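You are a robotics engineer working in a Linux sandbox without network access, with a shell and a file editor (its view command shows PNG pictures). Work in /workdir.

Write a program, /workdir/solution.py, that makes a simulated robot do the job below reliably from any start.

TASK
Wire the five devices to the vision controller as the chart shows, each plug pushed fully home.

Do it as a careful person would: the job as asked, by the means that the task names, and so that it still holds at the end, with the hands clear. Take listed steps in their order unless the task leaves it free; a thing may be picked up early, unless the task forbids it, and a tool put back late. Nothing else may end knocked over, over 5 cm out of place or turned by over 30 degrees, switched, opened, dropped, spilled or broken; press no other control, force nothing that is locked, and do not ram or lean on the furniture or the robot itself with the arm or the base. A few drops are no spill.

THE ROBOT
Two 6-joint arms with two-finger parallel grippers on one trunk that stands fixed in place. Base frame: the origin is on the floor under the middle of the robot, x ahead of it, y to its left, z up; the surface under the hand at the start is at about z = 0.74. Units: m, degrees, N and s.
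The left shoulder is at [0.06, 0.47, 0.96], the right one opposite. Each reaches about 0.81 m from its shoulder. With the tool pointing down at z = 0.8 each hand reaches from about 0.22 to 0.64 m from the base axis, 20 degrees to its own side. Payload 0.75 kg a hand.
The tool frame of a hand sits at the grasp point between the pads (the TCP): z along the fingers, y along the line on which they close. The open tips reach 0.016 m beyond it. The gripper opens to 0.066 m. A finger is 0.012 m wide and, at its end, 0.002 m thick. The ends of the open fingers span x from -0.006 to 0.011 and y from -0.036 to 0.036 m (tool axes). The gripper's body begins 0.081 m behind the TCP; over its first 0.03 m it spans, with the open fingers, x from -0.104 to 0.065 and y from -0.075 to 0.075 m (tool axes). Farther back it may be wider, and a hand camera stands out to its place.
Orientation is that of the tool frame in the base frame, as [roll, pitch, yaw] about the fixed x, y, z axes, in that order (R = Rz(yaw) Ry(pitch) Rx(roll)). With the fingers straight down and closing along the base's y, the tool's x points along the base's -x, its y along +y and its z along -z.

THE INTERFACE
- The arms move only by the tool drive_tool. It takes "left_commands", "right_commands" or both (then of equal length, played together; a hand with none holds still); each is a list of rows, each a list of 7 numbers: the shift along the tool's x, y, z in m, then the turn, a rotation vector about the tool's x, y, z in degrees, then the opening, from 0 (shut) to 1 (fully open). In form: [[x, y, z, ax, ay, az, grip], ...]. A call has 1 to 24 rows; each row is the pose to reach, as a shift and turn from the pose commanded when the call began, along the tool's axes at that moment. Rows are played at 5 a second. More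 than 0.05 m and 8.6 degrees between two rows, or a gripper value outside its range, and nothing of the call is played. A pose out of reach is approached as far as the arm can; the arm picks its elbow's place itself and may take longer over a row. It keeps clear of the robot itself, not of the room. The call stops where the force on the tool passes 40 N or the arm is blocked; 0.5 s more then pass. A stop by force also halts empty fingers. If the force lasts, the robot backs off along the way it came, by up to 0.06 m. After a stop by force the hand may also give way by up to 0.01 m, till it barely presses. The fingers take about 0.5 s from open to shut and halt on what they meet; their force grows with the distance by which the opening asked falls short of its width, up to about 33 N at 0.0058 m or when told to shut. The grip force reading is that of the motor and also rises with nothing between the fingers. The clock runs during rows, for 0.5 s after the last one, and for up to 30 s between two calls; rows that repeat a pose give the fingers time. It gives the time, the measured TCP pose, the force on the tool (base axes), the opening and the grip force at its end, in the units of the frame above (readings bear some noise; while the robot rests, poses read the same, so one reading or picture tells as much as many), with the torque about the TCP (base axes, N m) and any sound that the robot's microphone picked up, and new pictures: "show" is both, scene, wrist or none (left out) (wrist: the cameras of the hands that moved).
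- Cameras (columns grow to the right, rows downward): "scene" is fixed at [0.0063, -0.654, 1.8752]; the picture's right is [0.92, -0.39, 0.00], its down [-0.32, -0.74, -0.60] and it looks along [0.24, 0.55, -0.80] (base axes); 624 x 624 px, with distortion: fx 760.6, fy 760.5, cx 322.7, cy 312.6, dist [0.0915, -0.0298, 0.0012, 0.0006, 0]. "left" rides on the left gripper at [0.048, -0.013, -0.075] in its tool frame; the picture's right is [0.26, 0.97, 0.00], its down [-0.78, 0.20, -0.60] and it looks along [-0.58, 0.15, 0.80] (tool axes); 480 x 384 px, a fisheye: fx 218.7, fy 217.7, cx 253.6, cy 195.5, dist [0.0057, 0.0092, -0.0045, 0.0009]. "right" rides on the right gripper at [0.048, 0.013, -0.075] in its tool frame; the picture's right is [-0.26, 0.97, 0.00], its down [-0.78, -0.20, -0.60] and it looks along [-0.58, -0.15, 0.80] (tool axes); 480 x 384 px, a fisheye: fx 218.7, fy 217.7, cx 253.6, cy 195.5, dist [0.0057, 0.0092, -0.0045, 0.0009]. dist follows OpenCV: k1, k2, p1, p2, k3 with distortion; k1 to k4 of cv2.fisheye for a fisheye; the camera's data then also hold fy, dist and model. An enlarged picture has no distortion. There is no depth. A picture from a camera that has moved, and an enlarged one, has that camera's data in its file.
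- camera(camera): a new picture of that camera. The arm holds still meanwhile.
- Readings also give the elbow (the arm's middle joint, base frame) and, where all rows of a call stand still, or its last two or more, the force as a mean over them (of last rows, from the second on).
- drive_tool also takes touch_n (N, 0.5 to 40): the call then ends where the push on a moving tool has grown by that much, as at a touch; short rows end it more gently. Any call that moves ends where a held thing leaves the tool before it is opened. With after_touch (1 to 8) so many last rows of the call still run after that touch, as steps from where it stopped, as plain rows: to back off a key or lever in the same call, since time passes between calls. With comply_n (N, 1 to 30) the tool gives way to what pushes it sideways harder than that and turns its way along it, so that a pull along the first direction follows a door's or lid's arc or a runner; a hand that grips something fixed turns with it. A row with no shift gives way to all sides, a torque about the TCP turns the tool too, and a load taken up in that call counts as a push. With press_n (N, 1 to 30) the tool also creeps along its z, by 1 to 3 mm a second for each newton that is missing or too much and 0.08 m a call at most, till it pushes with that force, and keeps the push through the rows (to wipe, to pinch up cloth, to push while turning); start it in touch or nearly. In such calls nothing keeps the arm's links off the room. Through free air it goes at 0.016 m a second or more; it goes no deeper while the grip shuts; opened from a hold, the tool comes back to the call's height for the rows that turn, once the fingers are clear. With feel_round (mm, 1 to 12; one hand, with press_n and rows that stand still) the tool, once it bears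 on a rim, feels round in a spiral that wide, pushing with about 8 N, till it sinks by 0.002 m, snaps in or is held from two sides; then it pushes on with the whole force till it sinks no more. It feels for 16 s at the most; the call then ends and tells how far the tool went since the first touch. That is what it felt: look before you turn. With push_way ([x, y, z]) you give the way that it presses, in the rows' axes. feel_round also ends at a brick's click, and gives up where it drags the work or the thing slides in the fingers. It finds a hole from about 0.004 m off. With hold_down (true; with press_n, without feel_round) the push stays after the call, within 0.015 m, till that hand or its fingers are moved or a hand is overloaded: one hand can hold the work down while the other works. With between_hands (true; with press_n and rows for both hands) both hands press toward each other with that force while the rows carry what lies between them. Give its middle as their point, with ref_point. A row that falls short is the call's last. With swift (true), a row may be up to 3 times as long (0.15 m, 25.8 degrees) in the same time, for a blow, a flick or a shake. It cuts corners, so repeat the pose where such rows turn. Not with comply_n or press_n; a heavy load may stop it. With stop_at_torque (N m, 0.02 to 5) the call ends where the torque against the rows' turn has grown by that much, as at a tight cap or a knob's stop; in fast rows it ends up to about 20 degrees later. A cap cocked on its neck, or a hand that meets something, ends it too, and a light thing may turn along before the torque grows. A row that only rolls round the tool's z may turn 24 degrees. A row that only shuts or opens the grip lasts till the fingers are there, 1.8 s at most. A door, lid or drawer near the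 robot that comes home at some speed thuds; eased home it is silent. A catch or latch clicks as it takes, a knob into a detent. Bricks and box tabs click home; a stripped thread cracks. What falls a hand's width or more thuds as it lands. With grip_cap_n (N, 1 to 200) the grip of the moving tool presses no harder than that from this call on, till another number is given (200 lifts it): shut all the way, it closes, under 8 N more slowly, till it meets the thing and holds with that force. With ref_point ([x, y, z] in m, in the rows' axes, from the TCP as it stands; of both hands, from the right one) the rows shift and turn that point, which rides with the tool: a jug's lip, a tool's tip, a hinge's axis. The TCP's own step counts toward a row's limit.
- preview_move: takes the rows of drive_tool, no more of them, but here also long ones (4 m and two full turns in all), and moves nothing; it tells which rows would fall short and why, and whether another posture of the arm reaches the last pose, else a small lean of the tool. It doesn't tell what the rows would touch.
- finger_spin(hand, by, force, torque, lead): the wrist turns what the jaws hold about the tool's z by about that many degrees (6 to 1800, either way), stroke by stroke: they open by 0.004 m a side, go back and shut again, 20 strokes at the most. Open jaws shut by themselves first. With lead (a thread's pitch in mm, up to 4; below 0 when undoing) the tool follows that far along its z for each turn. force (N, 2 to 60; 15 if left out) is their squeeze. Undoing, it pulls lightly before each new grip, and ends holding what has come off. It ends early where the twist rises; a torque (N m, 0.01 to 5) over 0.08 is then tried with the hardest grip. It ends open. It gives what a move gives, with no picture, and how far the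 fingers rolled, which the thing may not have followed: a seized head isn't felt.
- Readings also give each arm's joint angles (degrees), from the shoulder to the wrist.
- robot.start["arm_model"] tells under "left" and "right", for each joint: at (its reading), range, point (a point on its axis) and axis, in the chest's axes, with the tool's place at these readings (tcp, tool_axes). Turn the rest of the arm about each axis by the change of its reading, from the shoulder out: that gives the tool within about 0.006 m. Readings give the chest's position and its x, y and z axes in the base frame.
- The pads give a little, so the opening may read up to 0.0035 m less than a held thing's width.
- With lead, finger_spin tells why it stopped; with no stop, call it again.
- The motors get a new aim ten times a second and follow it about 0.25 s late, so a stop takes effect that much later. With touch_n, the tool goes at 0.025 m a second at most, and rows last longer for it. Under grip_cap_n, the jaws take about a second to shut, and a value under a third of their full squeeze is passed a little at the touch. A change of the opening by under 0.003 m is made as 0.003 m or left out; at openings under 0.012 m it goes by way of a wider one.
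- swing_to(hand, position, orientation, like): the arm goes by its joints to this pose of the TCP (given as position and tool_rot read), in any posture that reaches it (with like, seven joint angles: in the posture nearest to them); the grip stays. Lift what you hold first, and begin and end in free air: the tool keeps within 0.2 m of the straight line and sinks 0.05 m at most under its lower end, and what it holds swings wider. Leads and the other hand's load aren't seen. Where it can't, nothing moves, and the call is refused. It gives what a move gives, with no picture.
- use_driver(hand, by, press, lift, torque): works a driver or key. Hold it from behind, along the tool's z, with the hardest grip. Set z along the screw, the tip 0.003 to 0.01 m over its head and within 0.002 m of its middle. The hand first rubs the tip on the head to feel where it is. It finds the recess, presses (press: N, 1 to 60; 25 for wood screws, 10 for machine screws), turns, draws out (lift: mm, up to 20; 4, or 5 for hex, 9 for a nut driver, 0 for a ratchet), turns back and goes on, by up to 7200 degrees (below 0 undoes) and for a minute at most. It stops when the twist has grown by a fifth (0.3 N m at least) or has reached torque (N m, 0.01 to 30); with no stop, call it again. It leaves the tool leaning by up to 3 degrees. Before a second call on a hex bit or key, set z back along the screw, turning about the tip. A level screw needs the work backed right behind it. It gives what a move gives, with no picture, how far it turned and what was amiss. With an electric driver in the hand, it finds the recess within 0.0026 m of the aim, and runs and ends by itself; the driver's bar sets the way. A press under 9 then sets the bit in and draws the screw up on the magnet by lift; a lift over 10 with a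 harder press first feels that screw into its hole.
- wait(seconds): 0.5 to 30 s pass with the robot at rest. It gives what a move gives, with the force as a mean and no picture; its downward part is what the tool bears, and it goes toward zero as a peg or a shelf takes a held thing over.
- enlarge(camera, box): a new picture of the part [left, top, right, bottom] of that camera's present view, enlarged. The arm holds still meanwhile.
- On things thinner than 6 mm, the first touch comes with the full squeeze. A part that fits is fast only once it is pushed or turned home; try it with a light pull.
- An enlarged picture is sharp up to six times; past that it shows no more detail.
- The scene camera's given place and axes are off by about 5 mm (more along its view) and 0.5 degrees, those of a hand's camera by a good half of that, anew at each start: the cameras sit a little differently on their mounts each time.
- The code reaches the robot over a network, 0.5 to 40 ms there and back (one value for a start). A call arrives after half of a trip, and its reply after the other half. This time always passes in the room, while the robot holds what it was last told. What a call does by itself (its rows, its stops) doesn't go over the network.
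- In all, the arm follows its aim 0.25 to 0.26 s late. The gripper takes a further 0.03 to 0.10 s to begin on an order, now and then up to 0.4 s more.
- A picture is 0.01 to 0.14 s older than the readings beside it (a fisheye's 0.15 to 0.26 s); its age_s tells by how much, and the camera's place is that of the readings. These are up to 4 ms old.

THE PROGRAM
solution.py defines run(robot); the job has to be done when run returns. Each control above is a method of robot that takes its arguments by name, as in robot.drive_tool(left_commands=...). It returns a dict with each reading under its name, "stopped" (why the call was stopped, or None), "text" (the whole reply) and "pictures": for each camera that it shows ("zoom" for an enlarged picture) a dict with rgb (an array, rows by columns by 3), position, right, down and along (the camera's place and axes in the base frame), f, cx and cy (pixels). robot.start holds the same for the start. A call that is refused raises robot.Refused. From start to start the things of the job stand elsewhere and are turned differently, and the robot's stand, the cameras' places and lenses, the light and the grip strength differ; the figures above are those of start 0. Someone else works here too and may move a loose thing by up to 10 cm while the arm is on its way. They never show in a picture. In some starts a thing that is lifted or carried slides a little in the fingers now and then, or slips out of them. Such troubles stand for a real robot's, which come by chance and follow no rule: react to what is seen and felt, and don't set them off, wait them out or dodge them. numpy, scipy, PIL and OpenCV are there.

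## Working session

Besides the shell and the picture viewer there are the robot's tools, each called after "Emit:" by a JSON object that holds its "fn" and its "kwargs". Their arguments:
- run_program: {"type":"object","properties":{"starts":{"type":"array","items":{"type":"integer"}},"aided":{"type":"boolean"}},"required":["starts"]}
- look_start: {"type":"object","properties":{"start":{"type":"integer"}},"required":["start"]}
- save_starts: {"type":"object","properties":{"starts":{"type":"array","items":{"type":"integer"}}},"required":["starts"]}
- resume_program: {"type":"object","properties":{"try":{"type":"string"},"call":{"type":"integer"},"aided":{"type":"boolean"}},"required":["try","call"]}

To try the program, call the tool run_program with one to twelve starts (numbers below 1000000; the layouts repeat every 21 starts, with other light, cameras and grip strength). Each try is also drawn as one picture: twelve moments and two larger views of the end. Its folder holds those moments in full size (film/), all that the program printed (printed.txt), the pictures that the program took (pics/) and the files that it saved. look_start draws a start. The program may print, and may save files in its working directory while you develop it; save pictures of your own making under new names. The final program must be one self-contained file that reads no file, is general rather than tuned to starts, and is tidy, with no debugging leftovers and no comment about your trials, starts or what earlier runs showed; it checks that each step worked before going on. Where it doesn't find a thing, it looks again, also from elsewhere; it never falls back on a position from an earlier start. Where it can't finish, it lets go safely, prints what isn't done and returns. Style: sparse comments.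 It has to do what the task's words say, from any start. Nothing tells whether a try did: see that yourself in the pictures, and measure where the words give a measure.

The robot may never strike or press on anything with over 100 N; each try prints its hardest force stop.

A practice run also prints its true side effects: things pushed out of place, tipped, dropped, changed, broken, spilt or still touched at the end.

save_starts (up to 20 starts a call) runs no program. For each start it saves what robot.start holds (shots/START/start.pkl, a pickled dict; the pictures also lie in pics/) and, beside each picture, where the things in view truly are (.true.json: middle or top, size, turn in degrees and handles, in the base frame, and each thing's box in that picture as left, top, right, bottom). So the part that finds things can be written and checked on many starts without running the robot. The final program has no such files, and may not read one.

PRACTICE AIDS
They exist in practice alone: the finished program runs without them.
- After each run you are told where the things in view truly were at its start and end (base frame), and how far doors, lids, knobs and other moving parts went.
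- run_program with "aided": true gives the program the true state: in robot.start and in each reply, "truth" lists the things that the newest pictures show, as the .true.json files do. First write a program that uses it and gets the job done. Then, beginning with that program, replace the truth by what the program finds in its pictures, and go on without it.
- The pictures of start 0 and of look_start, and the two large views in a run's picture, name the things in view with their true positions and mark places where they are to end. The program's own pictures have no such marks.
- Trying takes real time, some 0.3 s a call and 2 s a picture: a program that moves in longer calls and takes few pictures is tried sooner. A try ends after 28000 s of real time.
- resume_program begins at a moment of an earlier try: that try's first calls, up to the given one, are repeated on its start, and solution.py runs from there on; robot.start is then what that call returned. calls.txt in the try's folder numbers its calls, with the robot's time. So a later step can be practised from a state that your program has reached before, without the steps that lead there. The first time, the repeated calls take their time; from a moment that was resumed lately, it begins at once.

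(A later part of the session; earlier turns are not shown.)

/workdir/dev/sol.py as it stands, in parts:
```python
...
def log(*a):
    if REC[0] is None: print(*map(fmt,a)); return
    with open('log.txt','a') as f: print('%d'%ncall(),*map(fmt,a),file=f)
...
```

```bash
cd /workdir && cat dev/brief.py | head -40; for r in 023_start11 024_start18 025_start7; do echo == $r; grep -v -E "face|held|push|touch|near|relax| at " runs/$r/log.txt | cut -c1-190; done
```

```text
# brief.py run [from [to]] : one line per step
import sys,glob,re
for d in sorted(glob.glob(f'/workdir/runs/{sys.argv[1]}*')):
    a=int(sys.argv[2]) if len(sys.argv)>2 else 0; b=int(sys.argv[3]) if len(sys.argv)>3 else 1e9
    out=d.split('/')[-1]
    for l in open(d+'/log.txt'):
        p=l.split()
        if not p or not p[0].isdigit() or not a<=int(p[0])<=b: continue
        t=p[1]; l=re.sub(r'(-?\d{2,})\.\d+',r'\1',l.strip()).replace('.0 ',' ').replace('.0]',']').replace(' 0 0 ',' ')
        r=l.split(None,2)[2] if len(p)>2 else ''
        if t in('PLUG','PASS','MOVE','NO','END','SEATED'): out+='\n'+l
        elif t in('HEARD','STOP','grip','offered','ROLLED') or t=='inhand' and r!='0': out+=' |'+r[:8]
        elif t in('ROLLED','cannot','missed','REFUSED','blocked','lost','felt','gone','rolling','hoist','entered','in'): out+=' |'+t
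        elif t=='gap' and (float(p[3])<0.7 or abs(float(p[4][1:]))>1.2): out+=' |gap %s %s'%(p[3],p[4][1:])
    print(out)
== 023_start11
288 CHECKPOINT blue
293 ends blue 0.80 0.78 (True, '[287.0 -72.5 180.0]', 49) (True, '[168.9 -25.5 -150.0]', 60)
293 errands (-0.33, 1.0) (-0.11, 6.9) 7.2p 7.8p 11.7p
293 PLUG blue right -0.11 [287.0 -72.5 180.0] (0.016, 0) [25.0 0.0 -0.0]
296 lying [0.53, 0.16] 0.983 [285.6 -76.3 746.9 41.2 0.4 -176.0]
296 ROLLED 41.2
296 CHECKPOINT blue
301 ends blue 0.81 0.79 (True, '[286.0 -73.1 180.0]', 49) (True, '[167.9 -26.1 -150.0]', 60)
301 option left -0.33 9.45 4.12 0.037 0
301 option right -0.33 10.8 4.91 0.037 0
301 option left -0.33 8.98 4.44 0 0.015
301 option right -0.33 9.47 4.94 0 0.015
301 option left -0.33 8.45 4.2 0 0.025
301 option right -0.33 9.2 4.83 0 0.025
301 option left -0.11 11.9 2.16 0.016 0
301 option right -0.11 10.2 2.05 0.016 0
301 option right -0.11 10.9 2.05 0.021 0
301 option right -0.11 11.2 2.04 0.011 0
301 errands (-0.33, 1.0) (-0.11, 6.8) 13.6r 13.4r 12.6r 12.3r
301 MOVE blue right -0.11 [285.6 -76.3 -176.0] (0.016, 0) [20.0 0.0] to [283.8 -18.0 168.1]
304 lying [0.55, 0.29] 0.973 [286.3 -76.1 747.8 42.2 0.4 -176.0]
304 hindrance 0.016 0
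306 lying [0.43, 0.19] 0.955 [285.9 -75.9 748.3 42.2 0.4 -175.9]
307 down [0.0 -0.7 -1.0] [-3.4 -5.3 2.6]
308 grip 21.8
308 inhand 42.3
310 lay [301.3 -21.6 762.4 180.0 20.3 -11.9] 0
312 CHECKPOINT blue
319 ends blue 0.82 0.78 (True, '[331.3 -108.8 -140.0]', 49) (True, '[168.9 -25.8 -150.0]', 60)
319 errands (-0.33, 0.0) (-0.11, 1.3) 3.4p 4.1p 7.9p
319 PLUG blue right -0.11 [331.3 -108.8 -140.0] (0.016, 0) [25.0 10.0 -0.0]
322 lying [0.61, 0.35] 0.976 [331.0 -113.8 745.3 46.3 -0.0 -135.8]
322 ROLLED 46.3
322 CHECKPOINT blue
327 ends blue 0.83 0.77 (True, '[331.3 -109.3 -140.0]', 49) (True, '[167.9 -26.3 -150.0]', 60)
327 option left -0.33 9.1 1.9 0.037 0
327 option left -0.33 8.63 1.86 0 0.015
327 option right -0.33 9.06 1.95 0 0.015
327 option left -0.33 8.1 1.97 0 0.025
327 option right -0.33 8.78 1.9 0 0.025
327 option left -0.33 9.3 1.9 0 0.015
327 option left -0.11 7.22 3.07 0.016 0
327 option right -0.11 7.2 6.64 0.016 0
327 option left -0.11 7.76 3.09 0.021 0
327 option right -0.11 7.82 6.34 0.021 0
327 option left -0.11 8.29 3.06 0.011 0
327 option right -0.11 8.18 6.95 0.011 0
327 errands (-0.33, 0.0) (-0.11, 1.3) 9.4p
327 PLUG blue right -0.11 [331.0 -113.8 -135.8] (0.016, 0.004) [20.0 40.0 -0.0]
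330 lying [0.7, 0.65] 0.971 [331.5 -112.8 749.3 45.6 -0.0 -135.9]
330 hindrance 0.016 0
332 lying [0.56, 0.31] 0.947 [331.8 -112.0 749.5 45.7 0.5 -135.5]
333 down [-0.3 1.9 3.2] [0.8 3.1 0.9]
334 grip 0
337 CHECKPOINT blue
342 ends blue 0.85 0.78 (True, '[339.0 -113.3 -130.0]', 49) (True, '[168.9 -25.6 -150.0]', 60)
342 option left -0.33 9.4 1.89 0.037 0
342 option right -0.33 10.7 1.92 0.037 0
342 option left -0.33 8.93 1.86 0 0.015
342 option right -0.33 9.39 1.9 0 0.015
342 option left -0.33 8.4 1.89 0 0.025
342 option right -0.33 9.06 1.84 0 0.025
342 option left -0.11 7.17 2.6 0.016 0
342 option right -0.11 7.89 2.34 0.016 0
342 option left -0.11 7.72 2.62 0.021 0
342 option right -0.11 8.53 1.75 0.021 0
342 option left -0.11 8.22 2.57 0.011 0
342 option right -0.11 8.86 2.34 0.011 0
342 errands (-0.33, 0.0) (-0.11, 1.3) 11.3r 10.8r 10.3r 9.8r
342 MOVE blue left -0.11 [339.0 -113.3 -130.0] (0.016, 0) [30.0 10.0] to [285.0 -75.0 -151.3]
344 lying [0.58, 0.32] 0.971 [339.3 -115.6 747.0 46.0 0.2 -132.7]
344 ROLLED 46
344 CHECKPOINT blue
348 ends blue 0.85 0.78 (True, '[339.0 -114.4 -130.0]', 50) (True, '[168.9 -25.7 -150.0]', 60)
348 option left -0.33 9.7 1.89 0.037 0
348 option left -0.33 9.24 1.84 0 0.015
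348 option right -0.33 9.67 1.89 0 0.015
348 option left -0.33 8.7 1.88 0 0.025
348 option right -0.33 9.36 1.82 0 0.025
348 option left -0.33 9.9 1.9 0 0.015
348 option left -0.11 7.84 3.63 0.016 0
348 option right -0.11 7.99 7.7 0.016 0
348 option left -0.11 8.46 3.69 0.021 0
348 option right -0.11 8.69 7.7 0.021 0
348 option left -0.11 8.91 3.59 0.011 0
348 option right -0.11 8.96 7.69 0.011 0
348 errands (-0.33, 0.0) (-0.11, 1.3) 10.3p
348 PLUG blue right -0.11 [339.3 -115.6 -132.7] (0.016, 0.004) [20.0 40.0 -0.0]
351 lying [0.67, 0.62] 0.968 [336.6 -115.8 748.9 48.0 -1.0 -133.2]
351 hindrance 0.016 0
353 lying [0.57, 0.3] 0.946 [337.1 -114.9 749.7 46.7 0.3 -132.4]
354 down [-0.4 0.7 1.2] [0.4 1.8 2.4]
355 grip 0
358 CHECKPOINT blue
363 ends blue 0.84 0.76 (True, '[337.3 -110.9 -140.0]', 51) (True, '[168.9 -26.9 -150.0]', 60)
363 errands (-0.33, 0.0) (-0.11, 1.3) 3.5p 4.1p 14.0p
363 PLUG blue right -0.11 [337.3 -110.9 -140.0] (0.016, 0) [25.0 10.0 -0.0]
366 lying [0.55, 0.28] 0.977 [336.9 -114.4 747.6 42.9 -0.1 -136.1]
366 ROLLED 42.9
366 SEATED 4
371 END real 317 cpu 73.2
== 024_start18
477 CHECKPOINT green
481 ends green 0.92 (True, '[360.8 173.4 -70.0]', 60)
481 errands (0.066, 0.0) 1.8p 5.3p 2.6p
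481 PLUG green left 0.066 [360.8 173.4 -70.0] (0.016, 0) [35.0 0.0 0.0]
484 lying [0.85, 0.94] 0.943 [358.3 177.0 746.4 86.8 -3.8 -71.1]
484 ROLLED 86.8
484 CHECKPOINT green
489 ends green 0.91 (True, '[359.8 174.7 -70.0]', 60)
489 option left 0.066 3.79 1.12 0.016 0
489 option left 0.066 4.4 1.11 0.021 0
489 errands (0.066, 0.0) 4.9r
489 MOVE green left 0.066 [358.3 177.0 -71.1] (0.016, 0) [10.0 0.0] to [313.2 2.0 -61.9]
491 lying [0.86, 0.94] 0.943 [360.4 173.1 747.0 86.9 -3.1 -71.2]
491 hindrance 0.016 0
493 lying [0.81, 0.94] 0.941 [360.2 172.5 748.4 86.8 -5.2 -71.2]
494 down [-0.3 1.2 -1.8] [-2.4 1.2 1.6]
495 grip 13
495 inhand 90
498 lay [306.2 15.2 760.1 180.0 4.7 118.1] 13
500 CHECKPOINT green
504 ends green 0.84 (True, '[309.0 2.7 -60.0]', 60)
504 errands (0.066, 0.0) 5.7p 3.0p
504 PLUG green left 0.066 [309.0 2.7 -60.0] (0.016, 0) [20.0 0.0 0.0]
506 lying [0.89, 0.96] 0.959 [309.9 1.0 745.3 76.2 0.7 -59.8]
506 ROLLED 76.2
506 CHECKPOINT green
510 ends green 0.85 (True, '[309.0 2.4 -60.0]', 60)
510 errands (0.066, 0.0) 2.6p
510 PASS green right 0.066 [309.9 1.0 -59.8] (0.003, 0) [-30.0 0.0 76.2 30.0]
512 lying [0.87, 0.83] 0.87 [311.8 2.5 745.9 1.0 2.3 -60.0]
512 ROLLED 1.02
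512 CHECKPOINT green
516 ends green 0.85 (True, '[309.0 2.8 -60.0]', 60)
516 errands (0.066, 0.0) 1.9p 5.4p 2.5p
516 PLUG green left 0.066 [311.8 2.5 -60.0] (0.016, 0) [20.0 0.0 0.0]
518 lying [0.9, 0.96] 0.965 [311.3 0.3 745.9 76.1 0.0 -59.7]
518 ROLLED 76.1
518 CHECKPOINT green
522 ends green 0.85 (True, '[310.0 1.9 -60.0]', 60)
522 option left 0.066 5.86 1.71 0.016 0
522 option right 0.066 6.22 1.66 0.016 0
522 option left 0.066 6.36 1.69 0.023 0
522 option right 0.066 6.78 1.66 0.023 0
522 option left 0.066 6.37 1.73 0.009 0
522 option right 0.066 6.67 1.66 0.009 0
522 errands (0.066, 0.0) 8.6p 7.6r
522 MOVE green left 0.066 [311.3 0.3 -59.7] (0.016, 0.004) [10.0 0.0] to [301.2 -61.6 -60.2]
524 lying [0.91, 0.96] 0.96 [311.9 0.6 745.3 76.5 -0.1 -59.7]
524 hindrance 0.016 0
526 lying [0.81, 0.96] 0.956 [311.6 0.7 745.7 75.2 -0.4 -59.8]
527 down [-0.2 0.1 0.4] [1.0 -1.7 1.6]
528 grip 13
528 inhand 90
531 lay [293.6 -48.3 766.4 180.0 9.6 119.8] 12.8
533 CHECKPOINT green
537 ends green 0.83 (True, '[298.0 -60.4 -60.0]', 60)
537 errands (0.066, 0.0) 4.9p 2.4p 3.1p
537 PLUG green left 0.066 [298.0 -60.4 -60.0] (0.016, 0) [20.0 0.0 0.0]
539 lying [0.89, 0.96] 0.956 [300.8 -63.3 745.6 78.2 -0.2 -58.2]
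539 ROLLED 78.2
539 SEATED 9
543 END real 197 cpu 36.5
== 025_start7
225 CHECKPOINT blue
234 ends blue 0.69 (True, '[297.0 -203.0 90.0]', 6)
234 errands (-0.11, 0.0) 0.5p 1.2p 4.8p
234 PLUG blue right -0.11 [297.0 -203.0 90.0] (0.016, 0) [30.0 0.0 -0.0]
239 lying [0.42, 0.96] 0.956 [294.2 -201.4 748.8 89.0 1.5 92.0]
239 ROLLED 89
239 CHECKPOINT blue
248 ends blue 0.69 (True, '[297.0 -203.0 90.0]', 6)
248 option right -0.11 3.53 1.07 0.016 0
248 errands (-0.11, 0.0) 4.6r
248 MOVE blue right -0.11 [294.2 -201.4 92.0] (0.016, 0) [30.0 0.0] to [342.1 1.4 94.4]
253 lying [0.4, 0.97] 0.97 [294.1 -201.6 748.8 89.3 1.4 92.1]
253 hindrance 0.016 0
255 lying [0.04, 0.77] 0.776 [294.1 -202.9 749.1 -91.5 3.6 91.0]
256 down [0.9 -0.7 0.2] [1.6 0.2 2.5]
257 grip 10.8
257 inhand 90
260 lay [343.8 -19.8 764.5 180.0 33.3 -85.6] 10.8
262 CHECKPOINT blue
270 ends blue 0.64 (True, '[329.2 8.6 110.0]', 41) (False, '[179.7 -74.0 -155.0]', 40)
270 errands (-0.11, 0.0) (-0.33, 7.0) 7.1p 7.7p 11.6p
270 PLUG blue right -0.33 [329.2 8.6 110.0] (0.016, 0) [20.0 0.0 -0.0]
274 lying [0.39, 0.98] 0.978 [329.1 4.5 747.8 87.5 2.0 108.4]
274 ROLLED 87.5
274 CHECKPOINT blue
282 ends blue 0.64 (True, '[329.2 8.7 110.0]', 41) (False, '[175.9 -76.1 -152.7]', 41)
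282 option right -0.11 9.14 0.384 0 0.025
282 option left -0.11 8.74 8.13 0 0.035
282 option right -0.11 8.38 0.338 0 0.035
282 errands (-0.11, 0.0) (-0.33, 7.1) 10.1p 9.5h 8.7h
282 MOVE blue right -0.11 [207.9 -62.0 -161.1] hoist 0.035 [30.0 0.0] 9 to [344.1 150.5 771.4]
289 cord 0.882 [0.0 5.0 8.0 0.0 0.0 0.0]
289 hindrance 0 0
289 hindrance 0 0
291 down [-0.8 0.1 0.1] [-0.3 -0.7 1.3]
292 grip 2.9
296 lay [344.1 150.6 772.7 -140.9 10.2 -37.2] 2.9
298 CHECKPOINT blue
302 ends blue 0.82 0.75 (True, '[244.3 5.3 -140.0]', 52) (True, '[434.2 82.8 -110.0]', 5)
302 errands (-0.33, 3.0) (-0.11, 6.0) 4.2p 5.1p 8.6p
302 PLUG blue right -0.33 [244.3 5.3 -140.0] (0.016, 0) [20.0 0.0 -0.0]
305 lying [0.98, 0.22] 0.975 [243.6 0.4 742.9 -0.2 0.7 -136.2]
305 hindrance 0.016 0
307 lying [0.96, 0.18] 0.961 [243.5 -0.2 742.4 0.3 0.2 -136.1]
308 down [-0.7 -2.3 0.4] [-1.3 -4.7 6.4]
309 grip 20.2
309 inhand 0
327 HEARD snap
331 gap 5 0.969 [-1.1 -0.3 0.1 0.7 2.8 -0.2]
331 CHECKPOINT blue
339 ends blue 0.54 (True, '[468.0 -43.5 120.0]', 58)
339 option right -0.11 8.59 1.04 0 0.035
339 option right -0.11 9.36 0.915 0 0.045
339 option right -0.11 9.44 0.939 0 0.035
339 option right -0.11 9.55 0.898 0 0.055
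339 errands (-0.11, 0.0) 9.6r
339 MOVE blue right -0.11 [495.2 -109.4 99.6] cord 0.035 [-10.0 -20.0] to [403.7 -130.5 132.6]
345 gone
345 CHECKPOINT blue
353 ends blue 0.53 (True, '[467.0 -43.0 120.0]', 58)
353 option right -0.11 10.1 1 0 0.045
353 option right -0.11 10.4 1.07 0 0.055
353 option right -0.11 10.4 1.01 0 0.045
353 errands (-0.11, 0.0) 11.1r
353 MOVE blue right -0.11 [496.3 -118.6 98.3] cord 0.045 [-10.0 -20.0] to [409.7 -138.9 130.0]
359 gone
359 SEATED 5
363 END real 389 cpu 34.1
```

```bash
cd /workdir && cat dev/t22.py dev/replay.py dev/t32.py; python3 - <<'E'
import glob,re
for d in sorted(glob.glob('runs/021_*')+glob.glob('runs/018_*')):
    last=None; out=[]
    for l in open(d+'/log.txt'):
        p=l.split()
        if len(p)>2 and p[1] in('PLUG','MOVE'): last=p[2:5]
        if len(p)>2 and p[1]=='lying' and last[0] in('blue','white','green'):
            v=[float(x) for x in l.rsplit('[',1)[1].strip(']\n').split()]
            r=(v[3]+90)%180-90
            if abs(r)>15 and (not out or abs(out[-1][3]-v[0])+abs(out[-1][4]-v[1])>12): out.append((int(p[0]),last[0],last[2],v[0],v[1],r,v[5]))
    print(d, len(out)); 
    for o in out[:3]: print('    %d %s %s [%.0f %.0f] roll %.0f head %.0f'%o)
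E
```

```text
from replay import *
import sol,re
def stop(*a,**k): raise Stop
for a in sys.argv[2:]:
    s,n=a.split(':'); run=sys.argv[1]+'_start'+s; ck=ckbefore(run,int(n))
    col=[l.split()[2] for l in open(rundir(run)+'/log.txt') if l.startswith('%d CHECKPOINT'%ck)][0]
    job=setup(run,ck); job.pick=stop; t=time.time(); L=[]
    sol.log=lambda *a:L.append(' '.join(map(fmt,a)))
    try: job.step(KINDS[col])
    except Stop: pass
    print(a,'%.0fs'%(time.time()-t),' || '.join(re.sub(r'(-?\d{2,})\.\d+',r'\1',l) for l in L if l.split()[0] in('PLUG','MOVE','NO','errands')))
# replay.py run ck : replans one step offline from the recorded pictures
from util import *
import sol
class Stop(Exception): pass
class Mock:
    Refused=Stop
    def __init__(s,run,n): s.run=run; s.n=n; s.c=calls(run)
    def __getattr__(s,name):
        def g(**kw):
            if name=='enlarge':
                while s.c[s.n+1][1]!='enlarge': s.n+=1
            elif s.c[s.n+1][1]!=name: return dict(stopped=None)
            s.n+=1; r=dict(s.c[s.n][3])
            if name=='enlarge':
                d=rundir(s.run); F=sorted(glob.glob(d+'/pics/*.png'),key=lambda f:int(os.path.basename(f).split('_')[0]))
                ns=[n for n,l in s.c.items() for _ in l[4]]; f=F[len(F)-len(ns):][ns.index(s.n)]
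                j=json.load(open(f[:-3]+'json')); j['rgb']=cv2.imread(f)[...,::-1]; r['pictures']={'zoom':j}
            return r
        return g
def setup(run,ck):
    job=restore(None,rundir(run)+'/ck%04d.pkl'%ck); job.robot=Mock(run,ck)
    for a in job.arms.values(): a.fix=np.eye(4)
    if not hasattr(job,'rolls'): job.rolls=0; job.failed=[]; job.steps=dict.fromkeys(KINDS,0)
    job.phantoms=getattr(job,'phantoms',[]); job.close_ups=getattr(job,'close_ups',[])
    return job
if __name__=='__main__':
    job=setup(sys.argv[1],int(sys.argv[2]))
    def stop(*a,**k): raise Stop
    job.pick=stop; t=time.time()
    try: job.step(KINDS[sys.argv[3]])
    except Stop: pass
    print('cpu',time.time()-t)
from util import *
from scipy.spatial import cKDTree
import itertools
job=restore(None,'/workdir/runs/021_start17/ck%04d.pkl'%ckbefore('021_start17',646))
for a in job.arms.values(): a.offsets[:]=0; a.fix=np.eye(4)
k=KINDS['white']
def G(back,p,lean): return shift(-back)@tool_axes(p*DEG,0,lean*DEG)@frame(None,-PAD)
dense=lambda w:np.concatenate([HOUSING,*[ (FINGER+[0,w/2,0])*[1,s,1] for s in (1,-1)]])
for pb in (-30,-20,-10,0,10):
  for pa in (20,25,30):
    out=[]
    for rho in (45,60,75,90,120,150,180):
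        A=place(G(0.021,pa,0),dense(0.027)); B=place(G(0.005,pb,rho),dense(0.02)); n=len(HOUSING)
        out.append('%3.0f/%2.0f'%(cKDTree(A[:n]).query(B[:n])[0].min()*1000,cKDTree(A[n:]).query(B[n:])[0].min()*1000))
    print(pb,pa,*out)
A_,B_=job.arms['right'],job.arms['left']
t=time.time()
for rho in (90,-90,135,-135,180):
  for pb in (-20,-10):
    res=[]
    for x,y,z,h,tilt,roll in itertools.product((0.33,0.39),(-0.08,0,0.08),(0.85,0.9),range(-180,180,30),(-30,0,30),range(-90,91,15)):
        P=shift(x,y,z)@turn(2,h*DEG)@turn(1,tilt*DEG)@turn(0,roll*DEG)
        Ta,Tb=P@G(0.021,25,0),P@G(0.005,pb,rho)
        if Ta[1,2]<0.1 or Tb[1,2]>-0.1 or Ta[2,2]>-0.3: continue
        c=strain(A_.posture(Ta))
        if c<1: c+=strain(B_.posture(Tb))+strain(A_.posture(P@shift(z=0.06)@G(0.021,25,0)))
        else: continue
        if c<1 and job.reaches(A_,Ta,0.027,0.02) and job.reaches(B_,Tb,0.02,0.02): res.append((round(c,2),x,y,z,h,tilt,roll))
    res.sort(); print(rho,pb,len(res),sorted({r[4] for r in res}),[r for r in res if r[5]==0 and r[3]==0.85][:3],res[:1])
print(time.time()-t)
runs/018_start0 0
runs/018_start1 0
runs/018_start10 5
    479 green 0.375 [243 327] roll 90 head 177
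    495 green 0.375 [255 318] roll 89 head -176
    515 green 0.375 [335 220] roll -74 head 55
runs/018_start11 0
runs/018_start12 0
runs/018_start13 1
    57 white -0.195 [373 -96] roll -63 head -78
runs/018_start3 4
    257 blue -0.11 [415 35] roll -44 head 98
    269 blue -0.11 [440 -2] roll 67 head -34
    275 blue -0.11 [445 6] roll -46 head -29
runs/018_start5 0
runs/018_start6 0
runs/018_start7 3
    246 blue -0.11 [423 -117] roll -29 head -94
    261 blue -0.11 [421 -269] roll 15 head -85
    507 green 0.375 [360 224] roll -15 head -9
runs/018_start8 0
runs/018_start9 0
runs/021_start0 0
runs/021_start11 17
    296 blue -0.11 [286 -76] roll 42 head -176
    314 blue -0.11 [328 -111] roll 47 head -138
    332 blue -0.33 [288 -12] roll 65 head 35
runs/021_start14 2
    49 white -0.195 [181 713] roll -85 head -180
    63 white -0.066 [176 -709] roll 84 head -180
runs/021_start15 0
runs/021_start16 1
    547 green 0.375 [411 -50] roll 88 head 99
runs/021_start17 9
    87 white -0.066 [449 -154] roll -79 head -12
    308 blue -0.11 [258 -84] roll 77 head 158
    648 white -0.066 [334 -205] roll -87 head -82
runs/021_start18 17
    449 green 0.066 [250 42] roll -90 head -160
    484 green 0.066 [358 177] roll 87 head -71
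    500 green 0.066 [292 162] roll 85 head -113
runs/021_start19 1
    335 blue -0.33 [343 -94] roll -23 head 88
runs/021_start2 1
    294 white -0.195 [479 185] roll 84 head -94
runs/021_start4 0
runs/021_start7 8
    214 blue -0.11 [444 -115] roll -35 head -90
    239 blue -0.11 [294 -201] roll 89 head 92
    260 blue -0.33 [282 -160] roll -82 head 103
runs/021_start8 7
    304 blue -0.11 [447 168] roll -23 head 40
    333 blue -0.11 [291 192] roll 85 head 90
    348 blue -0.11 [274 106] roll 89 head 70
```

```bash
cd /workdir && python3 - <<'E'
import glob,re
for d in sorted(glob.glob('runs/021_*')+glob.glob('runs/018_*')):
    last=None; r=0; g=None
    for l in open(d+'/log.txt'):
        p=l.split()
        if len(p)>2 and p[1] in('PLUG','MOVE'): last=l.strip(); r=0; g=None
        if len(p)>2 and p[1]=='lying':
            v=[float(x) for x in l.rsplit('[',1)[1].strip(']\n').split()]
            r=(v[3]+90)%180-90
        if len(p)>2 and p[1]=='grip': g=p[2]
        if len(p)>2 and p[1]=='lay' and g and last.split()[2] in ('blue','white','green') and (abs(r)>15 or '0.037' in last):
            print(d[5:],last[:100],'| roll %.0f grip %s lay %s'%(r,g,p[-1]))
E
```

```text
018_start10 476 PLUG green left 0.375 [247.0 324.9 180.0] (0.016, 0) [20.0 0.0 0.0] | roll 90 grip 12.9 lay 12.9
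018_start10 492 PLUG green left 0.375 [259.0 318.6 180.0] (0.016, 0) [20.0 0.0 0.0] | roll 90 grip 12.9 lay 12.9
018_start10 511 PLUG green left 0.375 [337.0 221.6 60.0] (0.016, 0.004) [20.0 0.0 0.0] | roll -74 grip 12.9 lay 12.9
018_start3 527 MOVE green right 0.375 [245.8 -110.0 160.0] (0.016, 0) [20.0 0.0] to [390.0 120.0 68.1] | roll 40 grip 18.7 lay 18.7
018_start7 244 PLUG blue right -0.11 [424.6 -112.2 -100.0] (0.016, 0) [20.0 0.0 -0.0] | roll -29 grip 22.7 lay 22.7
021_start11 293 PLUG blue right -0.11 [286.0 -72.7 180.0] (0.016, 0) [25.0 0.0 -0.0] | roll 42 grip 22.3 lay 0
021_start11 311 PLUG blue right -0.11 [329.3 -106.8 -140.0] (0.016, 0) [30.0 10.0 -0.0] | roll 46 grip 22.3 lay 22.6
021_start11 330 MOVE blue right -0.33 [287.7 -8.8 40.0] (0.016, 0) [10.0 0.0] to [330.0 -15.0 22.7] | roll 66 grip 10.8 lay 10.8
021_start11 345 PLUG blue right -0.33 [313.2 -3.3 20.0] (0.016, 0) [20.0 0.0 -0.0] | roll 68 grip 11 lay 10.8
021_start11 366 PLUG blue right -0.33 [317.8 21.8 10.0] (0.016, 0) [20.0 0.0 -0.0] | roll 69 grip 10.8 lay 10.8
021_start11 389 PLUG blue right -0.33 [329.2 -20.1 -20.0] (0.016, 0) [20.0 0.0 -0.0] | roll 85 grip 11 lay 10.8
021_start11 412 PLUG blue right -0.11 [288.4 -74.9 80.0] (0.016, 0) [20.0 0.0 -0.0] | roll 35 grip 22.8 lay 22.8
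021_start11 433 PLUG blue right -0.11 [295.8 -123.6 70.0] (0.016, 0) [30.0 10.0 -0.0] | roll 41 grip 22.8 lay 22.8
021_start11 748 PLUG blue right -0.11 [333.0 -57.1 60.0] (0.016, 0) [20.0 0.0 -0.0] | roll 26 grip 22.8 lay 22.8
021_start11 769 PLUG blue right -0.11 [385.8 -132.3 70.0] (0.016, 0) [25.0 0.0 -0.0] | roll 34 grip 22.8 lay 10.8
021_start11 790 PLUG blue right -0.11 [418.0 -169.6 50.0] (0.016, 0) [20.0 0.0 -0.0] | roll 34 grip 22.8 lay 21.6
021_start11 812 PLUG blue right -0.11 [376.1 -176.6 30.0] (0.016, 0) [35.0 0.0 -0.0] | roll 34 grip 22.8 lay 22.8
021_start11 833 PLUG blue right -0.11 [336.8 -177.4 10.0] (0.016, 0) [30.0 0.0 -0.0] | roll 34 grip 22.8 lay 22.8
021_start11 854 PLUG blue right -0.11 [326.8 -181.4 10.0] (0.016, 0) [30.0 0.0 -0.0] | roll 34 grip 22.8 lay 22.6
021_start11 875 PLUG blue right -0.33 [336.2 -180.0 20.0] (0.016, 0.004) [20.0 0.0 -0.0] | roll 34 grip 22.8 lay 22.8
021_start11 896 PLUG blue right -0.33 [326.0 -108.7 50.0] (0.016, 0) [20.0 0.0 -0.0] | roll 35 grip 22.6 lay 22.6
021_start11 919 PLUG blue right -0.11 [400.8 -179.7 70.0] (0.021, 0) [30.0 0.0 -0.0] | roll 33 grip 22.8 lay 22.8
021_start17 306 MOVE blue right -0.11 [258.8 -92.7 160.0] (0.023, 0.004) [10.0 0.0] to [300.0 -15.0 133.7] | roll 77 grip 11 lay 11
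021_start17 646 PLUG white right -0.066 [337.4 -202.8 -80.0] (0.016, 0) [30.0 0.0 -0.0] | roll -89 grip 10.7 lay 10.7
021_start17 669 PLUG white right -0.066 [256.6 -247.2 -100.0] (0.016, 0.004) [25.0 0.0 -0.0] | roll 72 grip 11 lay 11
021_start17 684 PLUG white right -0.066 [294.8 -261.4 -70.0] (0.016, 0) [30.0 0.0 -0.0] | roll -89 grip 10.7 lay 10.7
021_start17 699 PLUG white right -0.066 [288.0 -241.6 -60.0] (0.016, 0) [25.0 -10.0 -0.0] | roll -75 grip 11 lay 10.7
021_start17 714 MOVE white right -0.066 [277.0 -253.5 -60.0] (0.016, 0.004) [0.0 0.0] to [300.0 -315.0 -42.2] | roll -83 grip 11 lay 10.7
021_start17 729 PLUG white right -0.066 [288.0 -268.0 -50.0] (0.016, 0) [20.0 -10.0 -0.0] | roll -89 grip 11 lay 11
021_start17 744 MOVE white right -0.066 [278.0 -265.8 -60.0] (0.016, 0) [0.0 0.0] to [300.0 -315.0 -44.6] | roll -88 grip 10.7 lay 10.7
021_start17 759 PLUG white right -0.066 [294.0 -314.2 -60.0] (0.016, 0) [20.0 0.0 -0.0] | roll -90 grip 11 lay 10.7
021_start18 446 PLUG green left 0.066 [249.8 41.8 -160.0] (0.016, 0) [30.0 0.0 0.0] | roll -88 grip 12.8 lay 13
021_start18 481 PLUG green left 0.066 [359.8 174.1 -70.0] (0.016, 0) [35.0 0.0 0.0] | roll 86 grip 13 lay 13
021_start18 497 PLUG green left 0.066 [293.2 160.3 -110.0] (0.016, 0) [30.0 0.0 0.0] | roll 84 grip 13 lay 13
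021_start18 515 PLUG green left 0.066 [416.0 102.6 -50.0] (0.016, 0) [20.0 0.0 0.0] | roll -88 grip 13 lay 13
021_start18 531 PLUG green left 0.066 [400.0 106.3 -50.0] (0.021, 0) [20.0 0.0 0.0] | roll -90 grip 13 lay 13
021_start18 546 MOVE green left 0.066 [329.0 44.2 -50.0] (0.023, 0.004) [10.0 0.0] to [390.0 30.0 -27.3] | roll 87 grip 12.8 lay 12.8
021_start18 561 PLUG green left 0.066 [296.0 -14.5 -60.0] (0.016, 0) [20.0 0.0 0.0] | roll 89 grip 12.8 lay 12.8
021_start18 576 PLUG green left 0.066 [316.0 -40.5 -50.0] (0.016, 0) [25.0 0.0 0.0] | roll 87 grip 13 lay 12.8
021_start18 591 PLUG green left 0.066 [305.0 -95.3 -60.0] (0.016, 0) [25.0 0.0 0.0] | roll -88 grip 12.8 lay 12.8
021_start18 606 PLUG green left 0.066 [334.0 -78.1 -50.0] (0.016, 0) [25.0 0.0 0.0] | roll 90 grip 13 lay 13
021_start18 621 PLUG green left 0.066 [289.0 -86.9 -60.0] (0.021, 0) [25.0 -10.0 0.0] | roll -89 grip 13 lay 12.8
021_start18 636 PLUG green left 0.066 [339.0 -83.9 -50.0] (0.016, 0) [30.0 0.0 0.0] | roll -88 grip 12.8 lay 12.8
021_start18 651 PLUG green left 0.066 [363.0 -109.1 -50.0] (0.016, 0) [30.0 0.0 0.0] | roll -90 grip 13 lay 13
021_start18 666 PLUG green left 0.066 [329.0 -115.3 -60.0] (0.016, 0) [30.0 0.0 0.0] | roll -90 grip 13 lay 13
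021_start18 681 PLUG green left 0.066 [293.0 -132.9 -60.0] (0.016, 0) [30.0 -10.0 0.0] | roll -89 grip 13 lay 13
021_start18 696 PLUG green left 0.066 [325.0 -100.5 -50.0] (0.016, 0) [30.0 0.0 0.0] | roll -90 grip 13 lay 12.8
021_start18 713 PLUG green left 0.066 [353.2 -9.6 -20.0] (0.016, 0) [30.0 0.0 0.0] | roll 85 grip 12.8 lay 12.8
021_start19 333 PLUG blue right -0.33 [341.0 -92.9 90.0] (0.016, 0) [20.0 0.0 -0.0] | roll -26 grip 22.8 lay 20.1
021_start2 290 MOVE white left -0.195 [483.0 181.6 -90.0] (0.038, 0.0) [10.0 10.0] to [360.0 -90.0 -82.6] | roll -16 grip 6.1 lay 6.1
021_start7 212 MOVE blue right -0.11 [445.6 -112.9 -100.0] (0.016, 0) [0.0 0.0] to [420.0 -180.0 -101.6] | roll -34 grip 22.7 lay 10.8
021_start7 234 PLUG blue right -0.11 [297.0 -203.0 90.0] (0.016, 0) [30.0 0.0 -0.0] | roll 89 grip 10.8 lay 10.8
021_start7 256 PLUG blue right -0.33 [287.6 -172.2 100.0] (0.016, 0) [20.0 0.0 -0.0] | roll -82 grip 10.8 lay 10.8
021_start7 277 PLUG blue right -0.11 [329.0 -162.2 90.0] (0.016, 0) [30.0 0.0 -0.0] | roll -89 grip 10.8 lay 10.8
021_start7 298 PLUG blue right -0.11 [318.6 -114.3 100.0] (0.016, 0) [30.0 0.0 -0.0] | roll -83 grip 10.8 lay 10.8
021_start7 319 PLUG blue right -0.11 [311.0 -56.2 90.0] (0.016, 0) [25.0 0.0 -0.0] | roll -62 grip 10.8 lay 10.8
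021_start7 340 PLUG blue right -0.11 [336.4 -86.4 80.0] (0.016, 0) [25.0 0.0 -0.0] | roll -64 grip 10.8 lay 10.8
021_start7 362 PLUG blue right -0.33 [390.8 -155.8 70.0] (0.016, 0) [20.0 0.0 -0.0] | roll -82 grip 10.8 lay 10.8
021_start8 331 PLUG blue right -0.11 [285.0 183.3 90.0] (0.016, 0) [35.0 0.0 -0.0] | roll 88 grip 11 lay 11
021_start8 346 MOVE blue left -0.11 [273.8 111.2 70.0] (0.016, 0) [10.0 10.0] to [300.0 60.0 59.9] | roll 89 grip 11 lay 11
021_start8 361 MOVE blue left -0.11 [270.8 106.4 70.0] (0.021, 0) [10.0 10.0] to [300.0 45.0 58.6] | roll 89 grip 11 lay 11
021_start8 376 MOVE blue left -0.11 [252.4 100.8 80.0] (0.016, 0) [-10.0 10.0] to [300.0 30.0 62.0] | roll 89 grip 11 lay 11
021_start8 391 MOVE blue left -0.11 [255.8 67.5 70.0] (0.016, 0) [-10.0 10.0] to [300.0 30.0 53.5] | roll 89 grip 11 lay 11
021_start8 406 MOVE blue left -0.11 [255.8 70.2 70.0] (0.011, 0) [0.0 10.0] to [300.0 15.0 53.3] | roll 89 grip 11 lay 11
021_start8 421 MOVE blue right -0.11 [272.8 104.1 70.0] (0.038, 0.0) [10.0 20.0] to [405.0 -240.0 -63.4] | roll 90 grip 6.1 lay 0
021_start8 674 PLUG blue right -0.11 [452.1 130.5 30.0] (0.016, 0) [40.0 10.0 -0.0] | roll -90 grip 11 lay 11
```

```bash
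cd /workdir && ls runs/022_start17 | head -80; grep -v -E "face|push|touch" runs/022_start17/log.txt | cut -c1-170; cat dev/tv.py dev/vv.py
```

```text
calls.txt
ck0642.pkl
ck0648.pkl
ck0664.pkl
ck0671.pkl
d0648_white.jpg
d0654_white.jpg
d0656_white.jpg
d0671_white.jpg
d0677_white.jpg
d0679_white.jpg
d0686_white.jpg
d0688_white.jpg
d0696_white.jpg
d0698_white.jpg
d0700_white.jpg
d0713_white.jpg
film
film.png
k0656_close_white.pkl
k0679_close_white.pkl
log.pkl
log.txt
pics
printed.txt
solution.py
t0646.jpg
t0652.jpg
t0669.jpg
t0675.jpg
t0717.jpg
642 CHECKPOINT white
646 ends white 0.73 (True, '[337.4 -202.7 -80.0]', 33)
646 errands (-0.066, 0.0) 0.2p 0.8p 4.7p
646 PLUG white right -0.066 [337.4 -202.7 -80.0] (0.016, 0) [30.0 0.0 -0.0]
648 lying [0.4, 0.86] 0.857 [334.3 -204.1 744.7 91.8 5.5 -82.5]
648 ROLLED -88.2
648 CHECKPOINT white
652 ends white 0.75 (True, '[337.4 -202.3 -80.0]', 33)
652 option right -0.066 3.43 3.49 0.016 0
652 option right -0.066 4.04 3.5 0.021 0
652 option right -0.066 4.43 3.48 0.011 0
652 option right -0.066 4.93 3.47 0.005 0
652 option right -0.066 4.67 3.41 0.016 0
652 option right -0.066 5.17 3.42 0.023 0
652 errands (-0.066, 0.0) 6.9r
652 MOVE white right -0.066 [334.3 -204.2 -82.5] (0.016, 0) [20.0 0.0] to [268.9 3.4 175.4]
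654 lying [0.35, 0.9] 0.896 [334.7 -203.1 746.1 91.5 6.7 -82.8]
654 hindrance 0.016 0
656 lying [0.39, 0.75] 0.749 [334.3 -202.2 746.4 90.8 9.5 -83.0]
657 down [-0.5 0.2 -0.7] [-2.3 -2.7 2.2]
658 grip 11
658 inhand 90
662 lay [288.7 1.8 760.8 180.0 29.4 -4.6] 10.7
664 CHECKPOINT white
669 ends white 0.62 (True, '[353.1 0.3 30.0]', 42)
669 errands (-0.066, 0.0) 0.2p 0.8p 4.7p
669 PLUG white right -0.066 [353.1 0.3 30.0] (0.016, 0) [30.0 0.0 -0.0]
671 lying [0.44, 0.8] 0.863 [351.1 0.8 748.6 77.8 -2.7 30.4]
671 ROLLED 77.8
671 CHECKPOINT white
675 ends white 0.62 (True, '[353.1 0.7 30.0]', 42)
675 errands (-0.066, 0.0) 2.3p 2.8p
675 PASS white left -0.066 [351.1 0.8 30.4] (0.005, 0) [-20.0 -10.0 77.8 30.0]
677 lying [0.26, 0.82] 0.926 [351.0 -0.0 746.9 80.3 -0.7 30.8]
677 hindrance 0.005 0
679 lying [0.47, 0.52] 0.97 [349.6 1.5 747.5 70.3 -0.3 30.6]
680 down [0.6 -2.1 2.4] [-2.2 2.7 2.7]
681 grip 11
681 inhand 90
683 meet [330.0 0.0 890.0 15.0 0.0 0.0] [-90.0 20.3 -180.0]
686 offered 0.397 0.892 [5.4 1.0 3.9 1.3 -0.7 2.0]
688 offered 0.976 0.976 [-1.7 0.8 1.5 -0.7 0.6 0.3]
689 down [-8.9 -0.3 -2.4 0.1 -0.7 0.9] [-2.9 -7.8 6.6]
690 grip 16.8 [-2.4 -7.1 5.0] [1.8 1.0 -7.4]
696 held 0.907 [3.2 0.2 -1.5 -0.7 1.5 0.3]
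697 near [-13.8 2.5 2.1 0.3 -0.1 0.2] F [-3.2 -3.5 1.8] w 16.8
698 held 0.882 [0.3 -0.0 -0.2 -0.1 -0.2 0.2]
699 at [-5.3 0.1 -0.1 -0.2 0.0 0.0] F [-5.4 -6.0 0.8] w 16.8
700 held 0.835 [0.1 0.0 0.0 0.1 -0.2 0.0]
701 at [-2.9 -0.5 0.3 0.1 0.1 -0.1] F [-5.6 -6.1 2.2] w 16.8
702 at [-3.7 1.3 -0.3 -0.3 -0.0 0.4] F [-4.6 -6.5 1.7] w 16.8
703 at [-3.2 -0.2 0.2 0.1 -0.4 0.0] F [-4.0 -5.9 0.4] w 16.8
707 HEARD snap
707 felt [8.8 -0.2 0.0 -0.7 2.0 1.5] F [-2.2 -2.1 1.7] w 16.8
708 anchored [8.8 -0.4 -0.0 -0.6 2.3 1.2] F [-5.9 -7.0 -3.3] w 16.8
710 relax [9.0 -0.3 0.1] [-6.3 -2.4 -0.4]
713 gap 16 0.946 [-0.2 -0.3 -0.0 1.2 0.8 1.5]
713 SEATED 10
717 END real 335 cpu 27.1
# montage of table maps: tv.py run ncols call...
import sys,glob,cv2,numpy as np,os
d=sorted(glob.glob(f'/workdir/runs/{sys.argv[1]}*'))[0]; n=int(sys.argv[2]); F=[]
A=sorted(glob.glob(d+'/t0*.jpg')+glob.glob(d+'/t1*.jpg'))
for p in sys.argv[3:]:
    a,b=map(int,p.split('-')) if '-' in p else (int(p),int(p))
    F+=[f for f in A if a<=int(os.path.basename(f)[1:5])<=b]
ims=[]
for f in F[:24]:
    im=cv2.imread(f); cv2.putText(im,os.path.basename(f)[1:-4],(4,400),0,1,(0,0,0),5); cv2.putText(im,os.path.basename(f)[1:-4],(4,400),0,1,(255,255,255),2); ims.append(im)
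while len(ims)%n: ims.append(0*ims[0])
im=np.vstack([np.hstack(ims[i:i+n]) for i in range(0,len(ims),n)]); s=min(1,1800/im.shape[1])
cv2.imwrite('/workdir/view/b.png',cv2.resize(im,None,fx=s,fy=s,interpolation=cv2.INTER_AREA))
# vv.py run ncols start:pattern ...   (montage over several starts)
import sys,glob,cv2,numpy as np,os
n=int(sys.argv[2]); ims=[]
for a in sys.argv[3:]:
    s,p=a.split(':'); F=[]
    for d in sorted(glob.glob(f'/workdir/runs/{sys.argv[1]}_start{s}')):
        if '-' in p and p[0].isdigit():
            a,b=map(int,p.split('-')); F+=[f for f in sorted(glob.glob(d+'/d*.jpg')) if a<=int(os.path.basename(f)[1:5])<=b]
        else: F+=sorted(glob.glob(d+'/d%04d_*.jpg'%int(p) if p.isdigit() else d+'/d*_'+p+'*.jpg'))
    for f in F:
        im=cv2.imread(f); im=np.pad(im,((0,max(0,480-im.shape[0])),(0,max(0,480-im.shape[1])),(0,0))); im=cv2.resize(im,(480,480)); t=f.split('start')[1].split('/')[0]+':'+os.path.basename(f)[1:-4]
        cv2.putText(im,t,(4,470),0,1.1,(0,0,0),6); cv2.putText(im,t,(4,470),0,1.1,(255,255,255),2); ims.append(im)
print(len(ims)); ims=ims[:42]
while len(ims)%n: ims.append(0*ims[0])
im=np.vstack([np.hstack(ims[i:i+n]) for i in range(0,len(ims),n)]); s=min(1,min(1900,380*n)/im.shape[1])
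cv2.imwrite('/workdir/view/a.png',cv2.resize(im,None,fx=s,fy=s,interpolation=cv2.INTER_AREA))
```

```bash
cd /workdir && python3 dev/vv.py 022 3 17:679-700
```

```text
6
```

View /workdir/view/a.png

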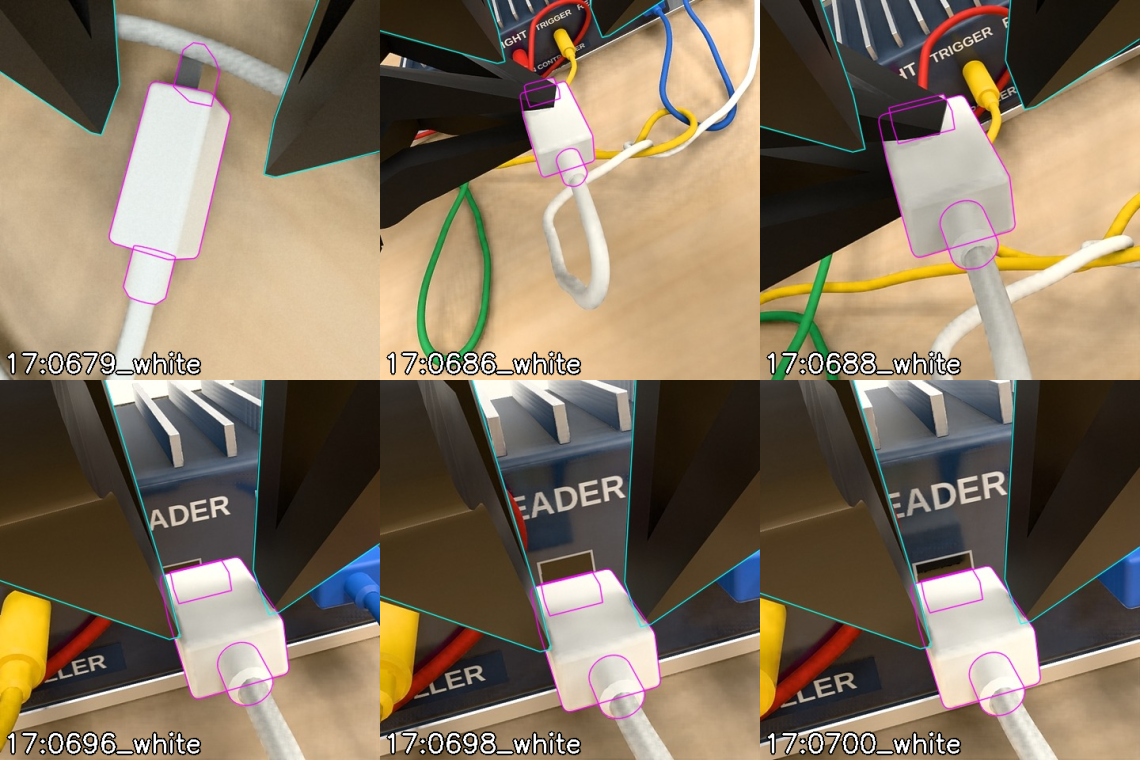

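```bash
cd /workdir && python3 - <<'E'
import glob,collections
for d in sorted(glob.glob('runs/021_*')+glob.glob('runs/018_*')):
    last=None; g=collections.defaultdict(list)
    for l in open(d+'/log.txt'):
        p=l.split()
        if len(p)>2 and p[1] in('PLUG','MOVE'): last=p[2]+p[3][0]; body='(0.0' in l and '0.037' not in l and '0.038' not in l
        if len(p)>2 and p[1]=='lying':
            v=[float(x) for x in l.rsplit('[',1)[1].strip(']\n').split()]
            r=(v[3]+90)%180-90
        if len(p)>2 and p[1]=='grip' and body and last[:-1] in('green',): g[last].append('%s(%.0f)'%(p[2],r))
    print(d[5:],*['%s: %s'%(k,' '.join(v[:7])) for k,v in sorted(g.items())])
E
cd dev && timeout 300 python3 t32.py | head -15
```

```text
018_start0 greenl: 16.3(-1) 13.8(-1)
018_start1 greenl: 14.1(0) 14.1(-1) greenr: 14.1(-1)
018_start10 greenl: 14(0) 14(0) 12.9(90) 12.9(90) 12.9(-74) 14(-25) 14(-25)
018_start11 greenl: 13.9(-2) greenr: 13.9(-0)
018_start12 greenl: 14(0) 13.8(1) greenr: 13.8(-0) 14.6(-1)
018_start13 greenl: 13.9(-1) 13.9(-1) greenr: 13.9(-1) 13.9(-1)
018_start3 greenl: 14(-1) 14(-1) 14(1) greenr: 14(-0) 18.7(40)
018_start5 greenl: 13.8(-1) 13.8(-1) greenr: 13.8(-0) 14(0)
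018_start6 greenl: 13.9(-1) 13.9(-1) 13.8(2) greenr: 13.9(0) 13.9(0)
018_start7 greenl: 14(-1) 13.7(-15) greenr: 13.7(-0)
018_start8 greenl: 13.9(-1) greenr: 13.9(-1)
018_start9 greenl: 14.1(-1) 14.1(-1) 14.1(-1) 14.1(-1) greenr: 14.1(-1) 14.1(1)
021_start0 greenl: 16.3(-1) 13.8(-1) 13.8(0) greenr: 13.8(1)
021_start11 greenl: 13.9(0) 13.9(1) greenr: 14.6(0) 13.9(0)
021_start14 greenl: 13.9(-14) 13.9(-1) greenr: 13.9(-1)
021_start15 greenl: 13.6(-1) 14(-1) 13.6(-1) 13.6(-1) greenr: 13.6(0) 13.6(-0)
021_start16 greenl: 13.9(0) 13.9(2) 14(-0) greenr: 14(1) 14(1) 14(1)
021_start17 greenl: 13.8(-1) 14(0)
021_start18 greenl: 14.1(-0) 12.8(-88) 13(86) 13(84) 13(-88) 13(-90) 12.8(87)
021_start19 greenl: 14.1(-1) 14.1(-0) 14.1(-1) greenr: 14.4(-1) 14.1(-1)
021_start2 greenl: 14(-1) 14(1) greenr: 14(-0)
021_start4 greenl: 13.9(-1) 13.9(-0)
021_start7 greenl: 13.7(-1) 14(-1) greenr: 13.7(-0)
021_start8 greenl: 13.9(-1) 13.9(-1) greenr: 16.2(-1)
-30 20   2/ 6  22/ 8  28/10  37/10  88/ 7 135/ 5 173/ 5
-30 25   9/ 7  25/ 8  37/10  44/10  92/ 8 140/ 6 175/ 5
-30 30  16/ 7  29/ 8  45/11  52/11  96/ 9 143/ 6 172/ 4
-20 20   3/ 5  14/ 2  13/ 8  29/ 7  86/ 6 137/ 5 170/ 6
-20 25   2/ 5  18/ 7  21/ 9  34/ 8  89/ 6 138/ 5 166/ 6
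-20 30   6/ 5  20/ 7  30/10  40/ 9  91/ 7 138/ 5 161/ 5
-10 20   2/ 3   5/ 4   2/ 4  24/ 4  82/ 5 132/ 4 158/ 7
-10 25   5/ 3   8/ 4   7/ 5  27/ 6  83/ 5 131/ 4 153/ 7
-10 30   2/ 5  13/ 4  14/ 7  30/ 6  84/ 6 130/ 4 148/ 6
0 20   4/ 2   4/ 3   4/ 1  18/ 1  74/ 4 124/ 4 145/ 5
0 25   3/ 3   2/ 1   3/ 1  20/ 3  75/ 5 123/ 4 140/ 5
0 30   5/ 3   4/ 3   3/ 3  22/ 4  75/ 5 119/ 3 134/ 6
10 20   4/ 3   6/ 3   2/ 5  12/ 2  65/ 4 114/ 4 131/ 3
10 25   1/ 4   5/ 4   4/ 3  12/ 2  65/ 3 109/ 4 125/ 4
10 30   5/ 4   4/ 3   6/ 1  13/ 2  64/ 3 103/ 4 119/ 4
```

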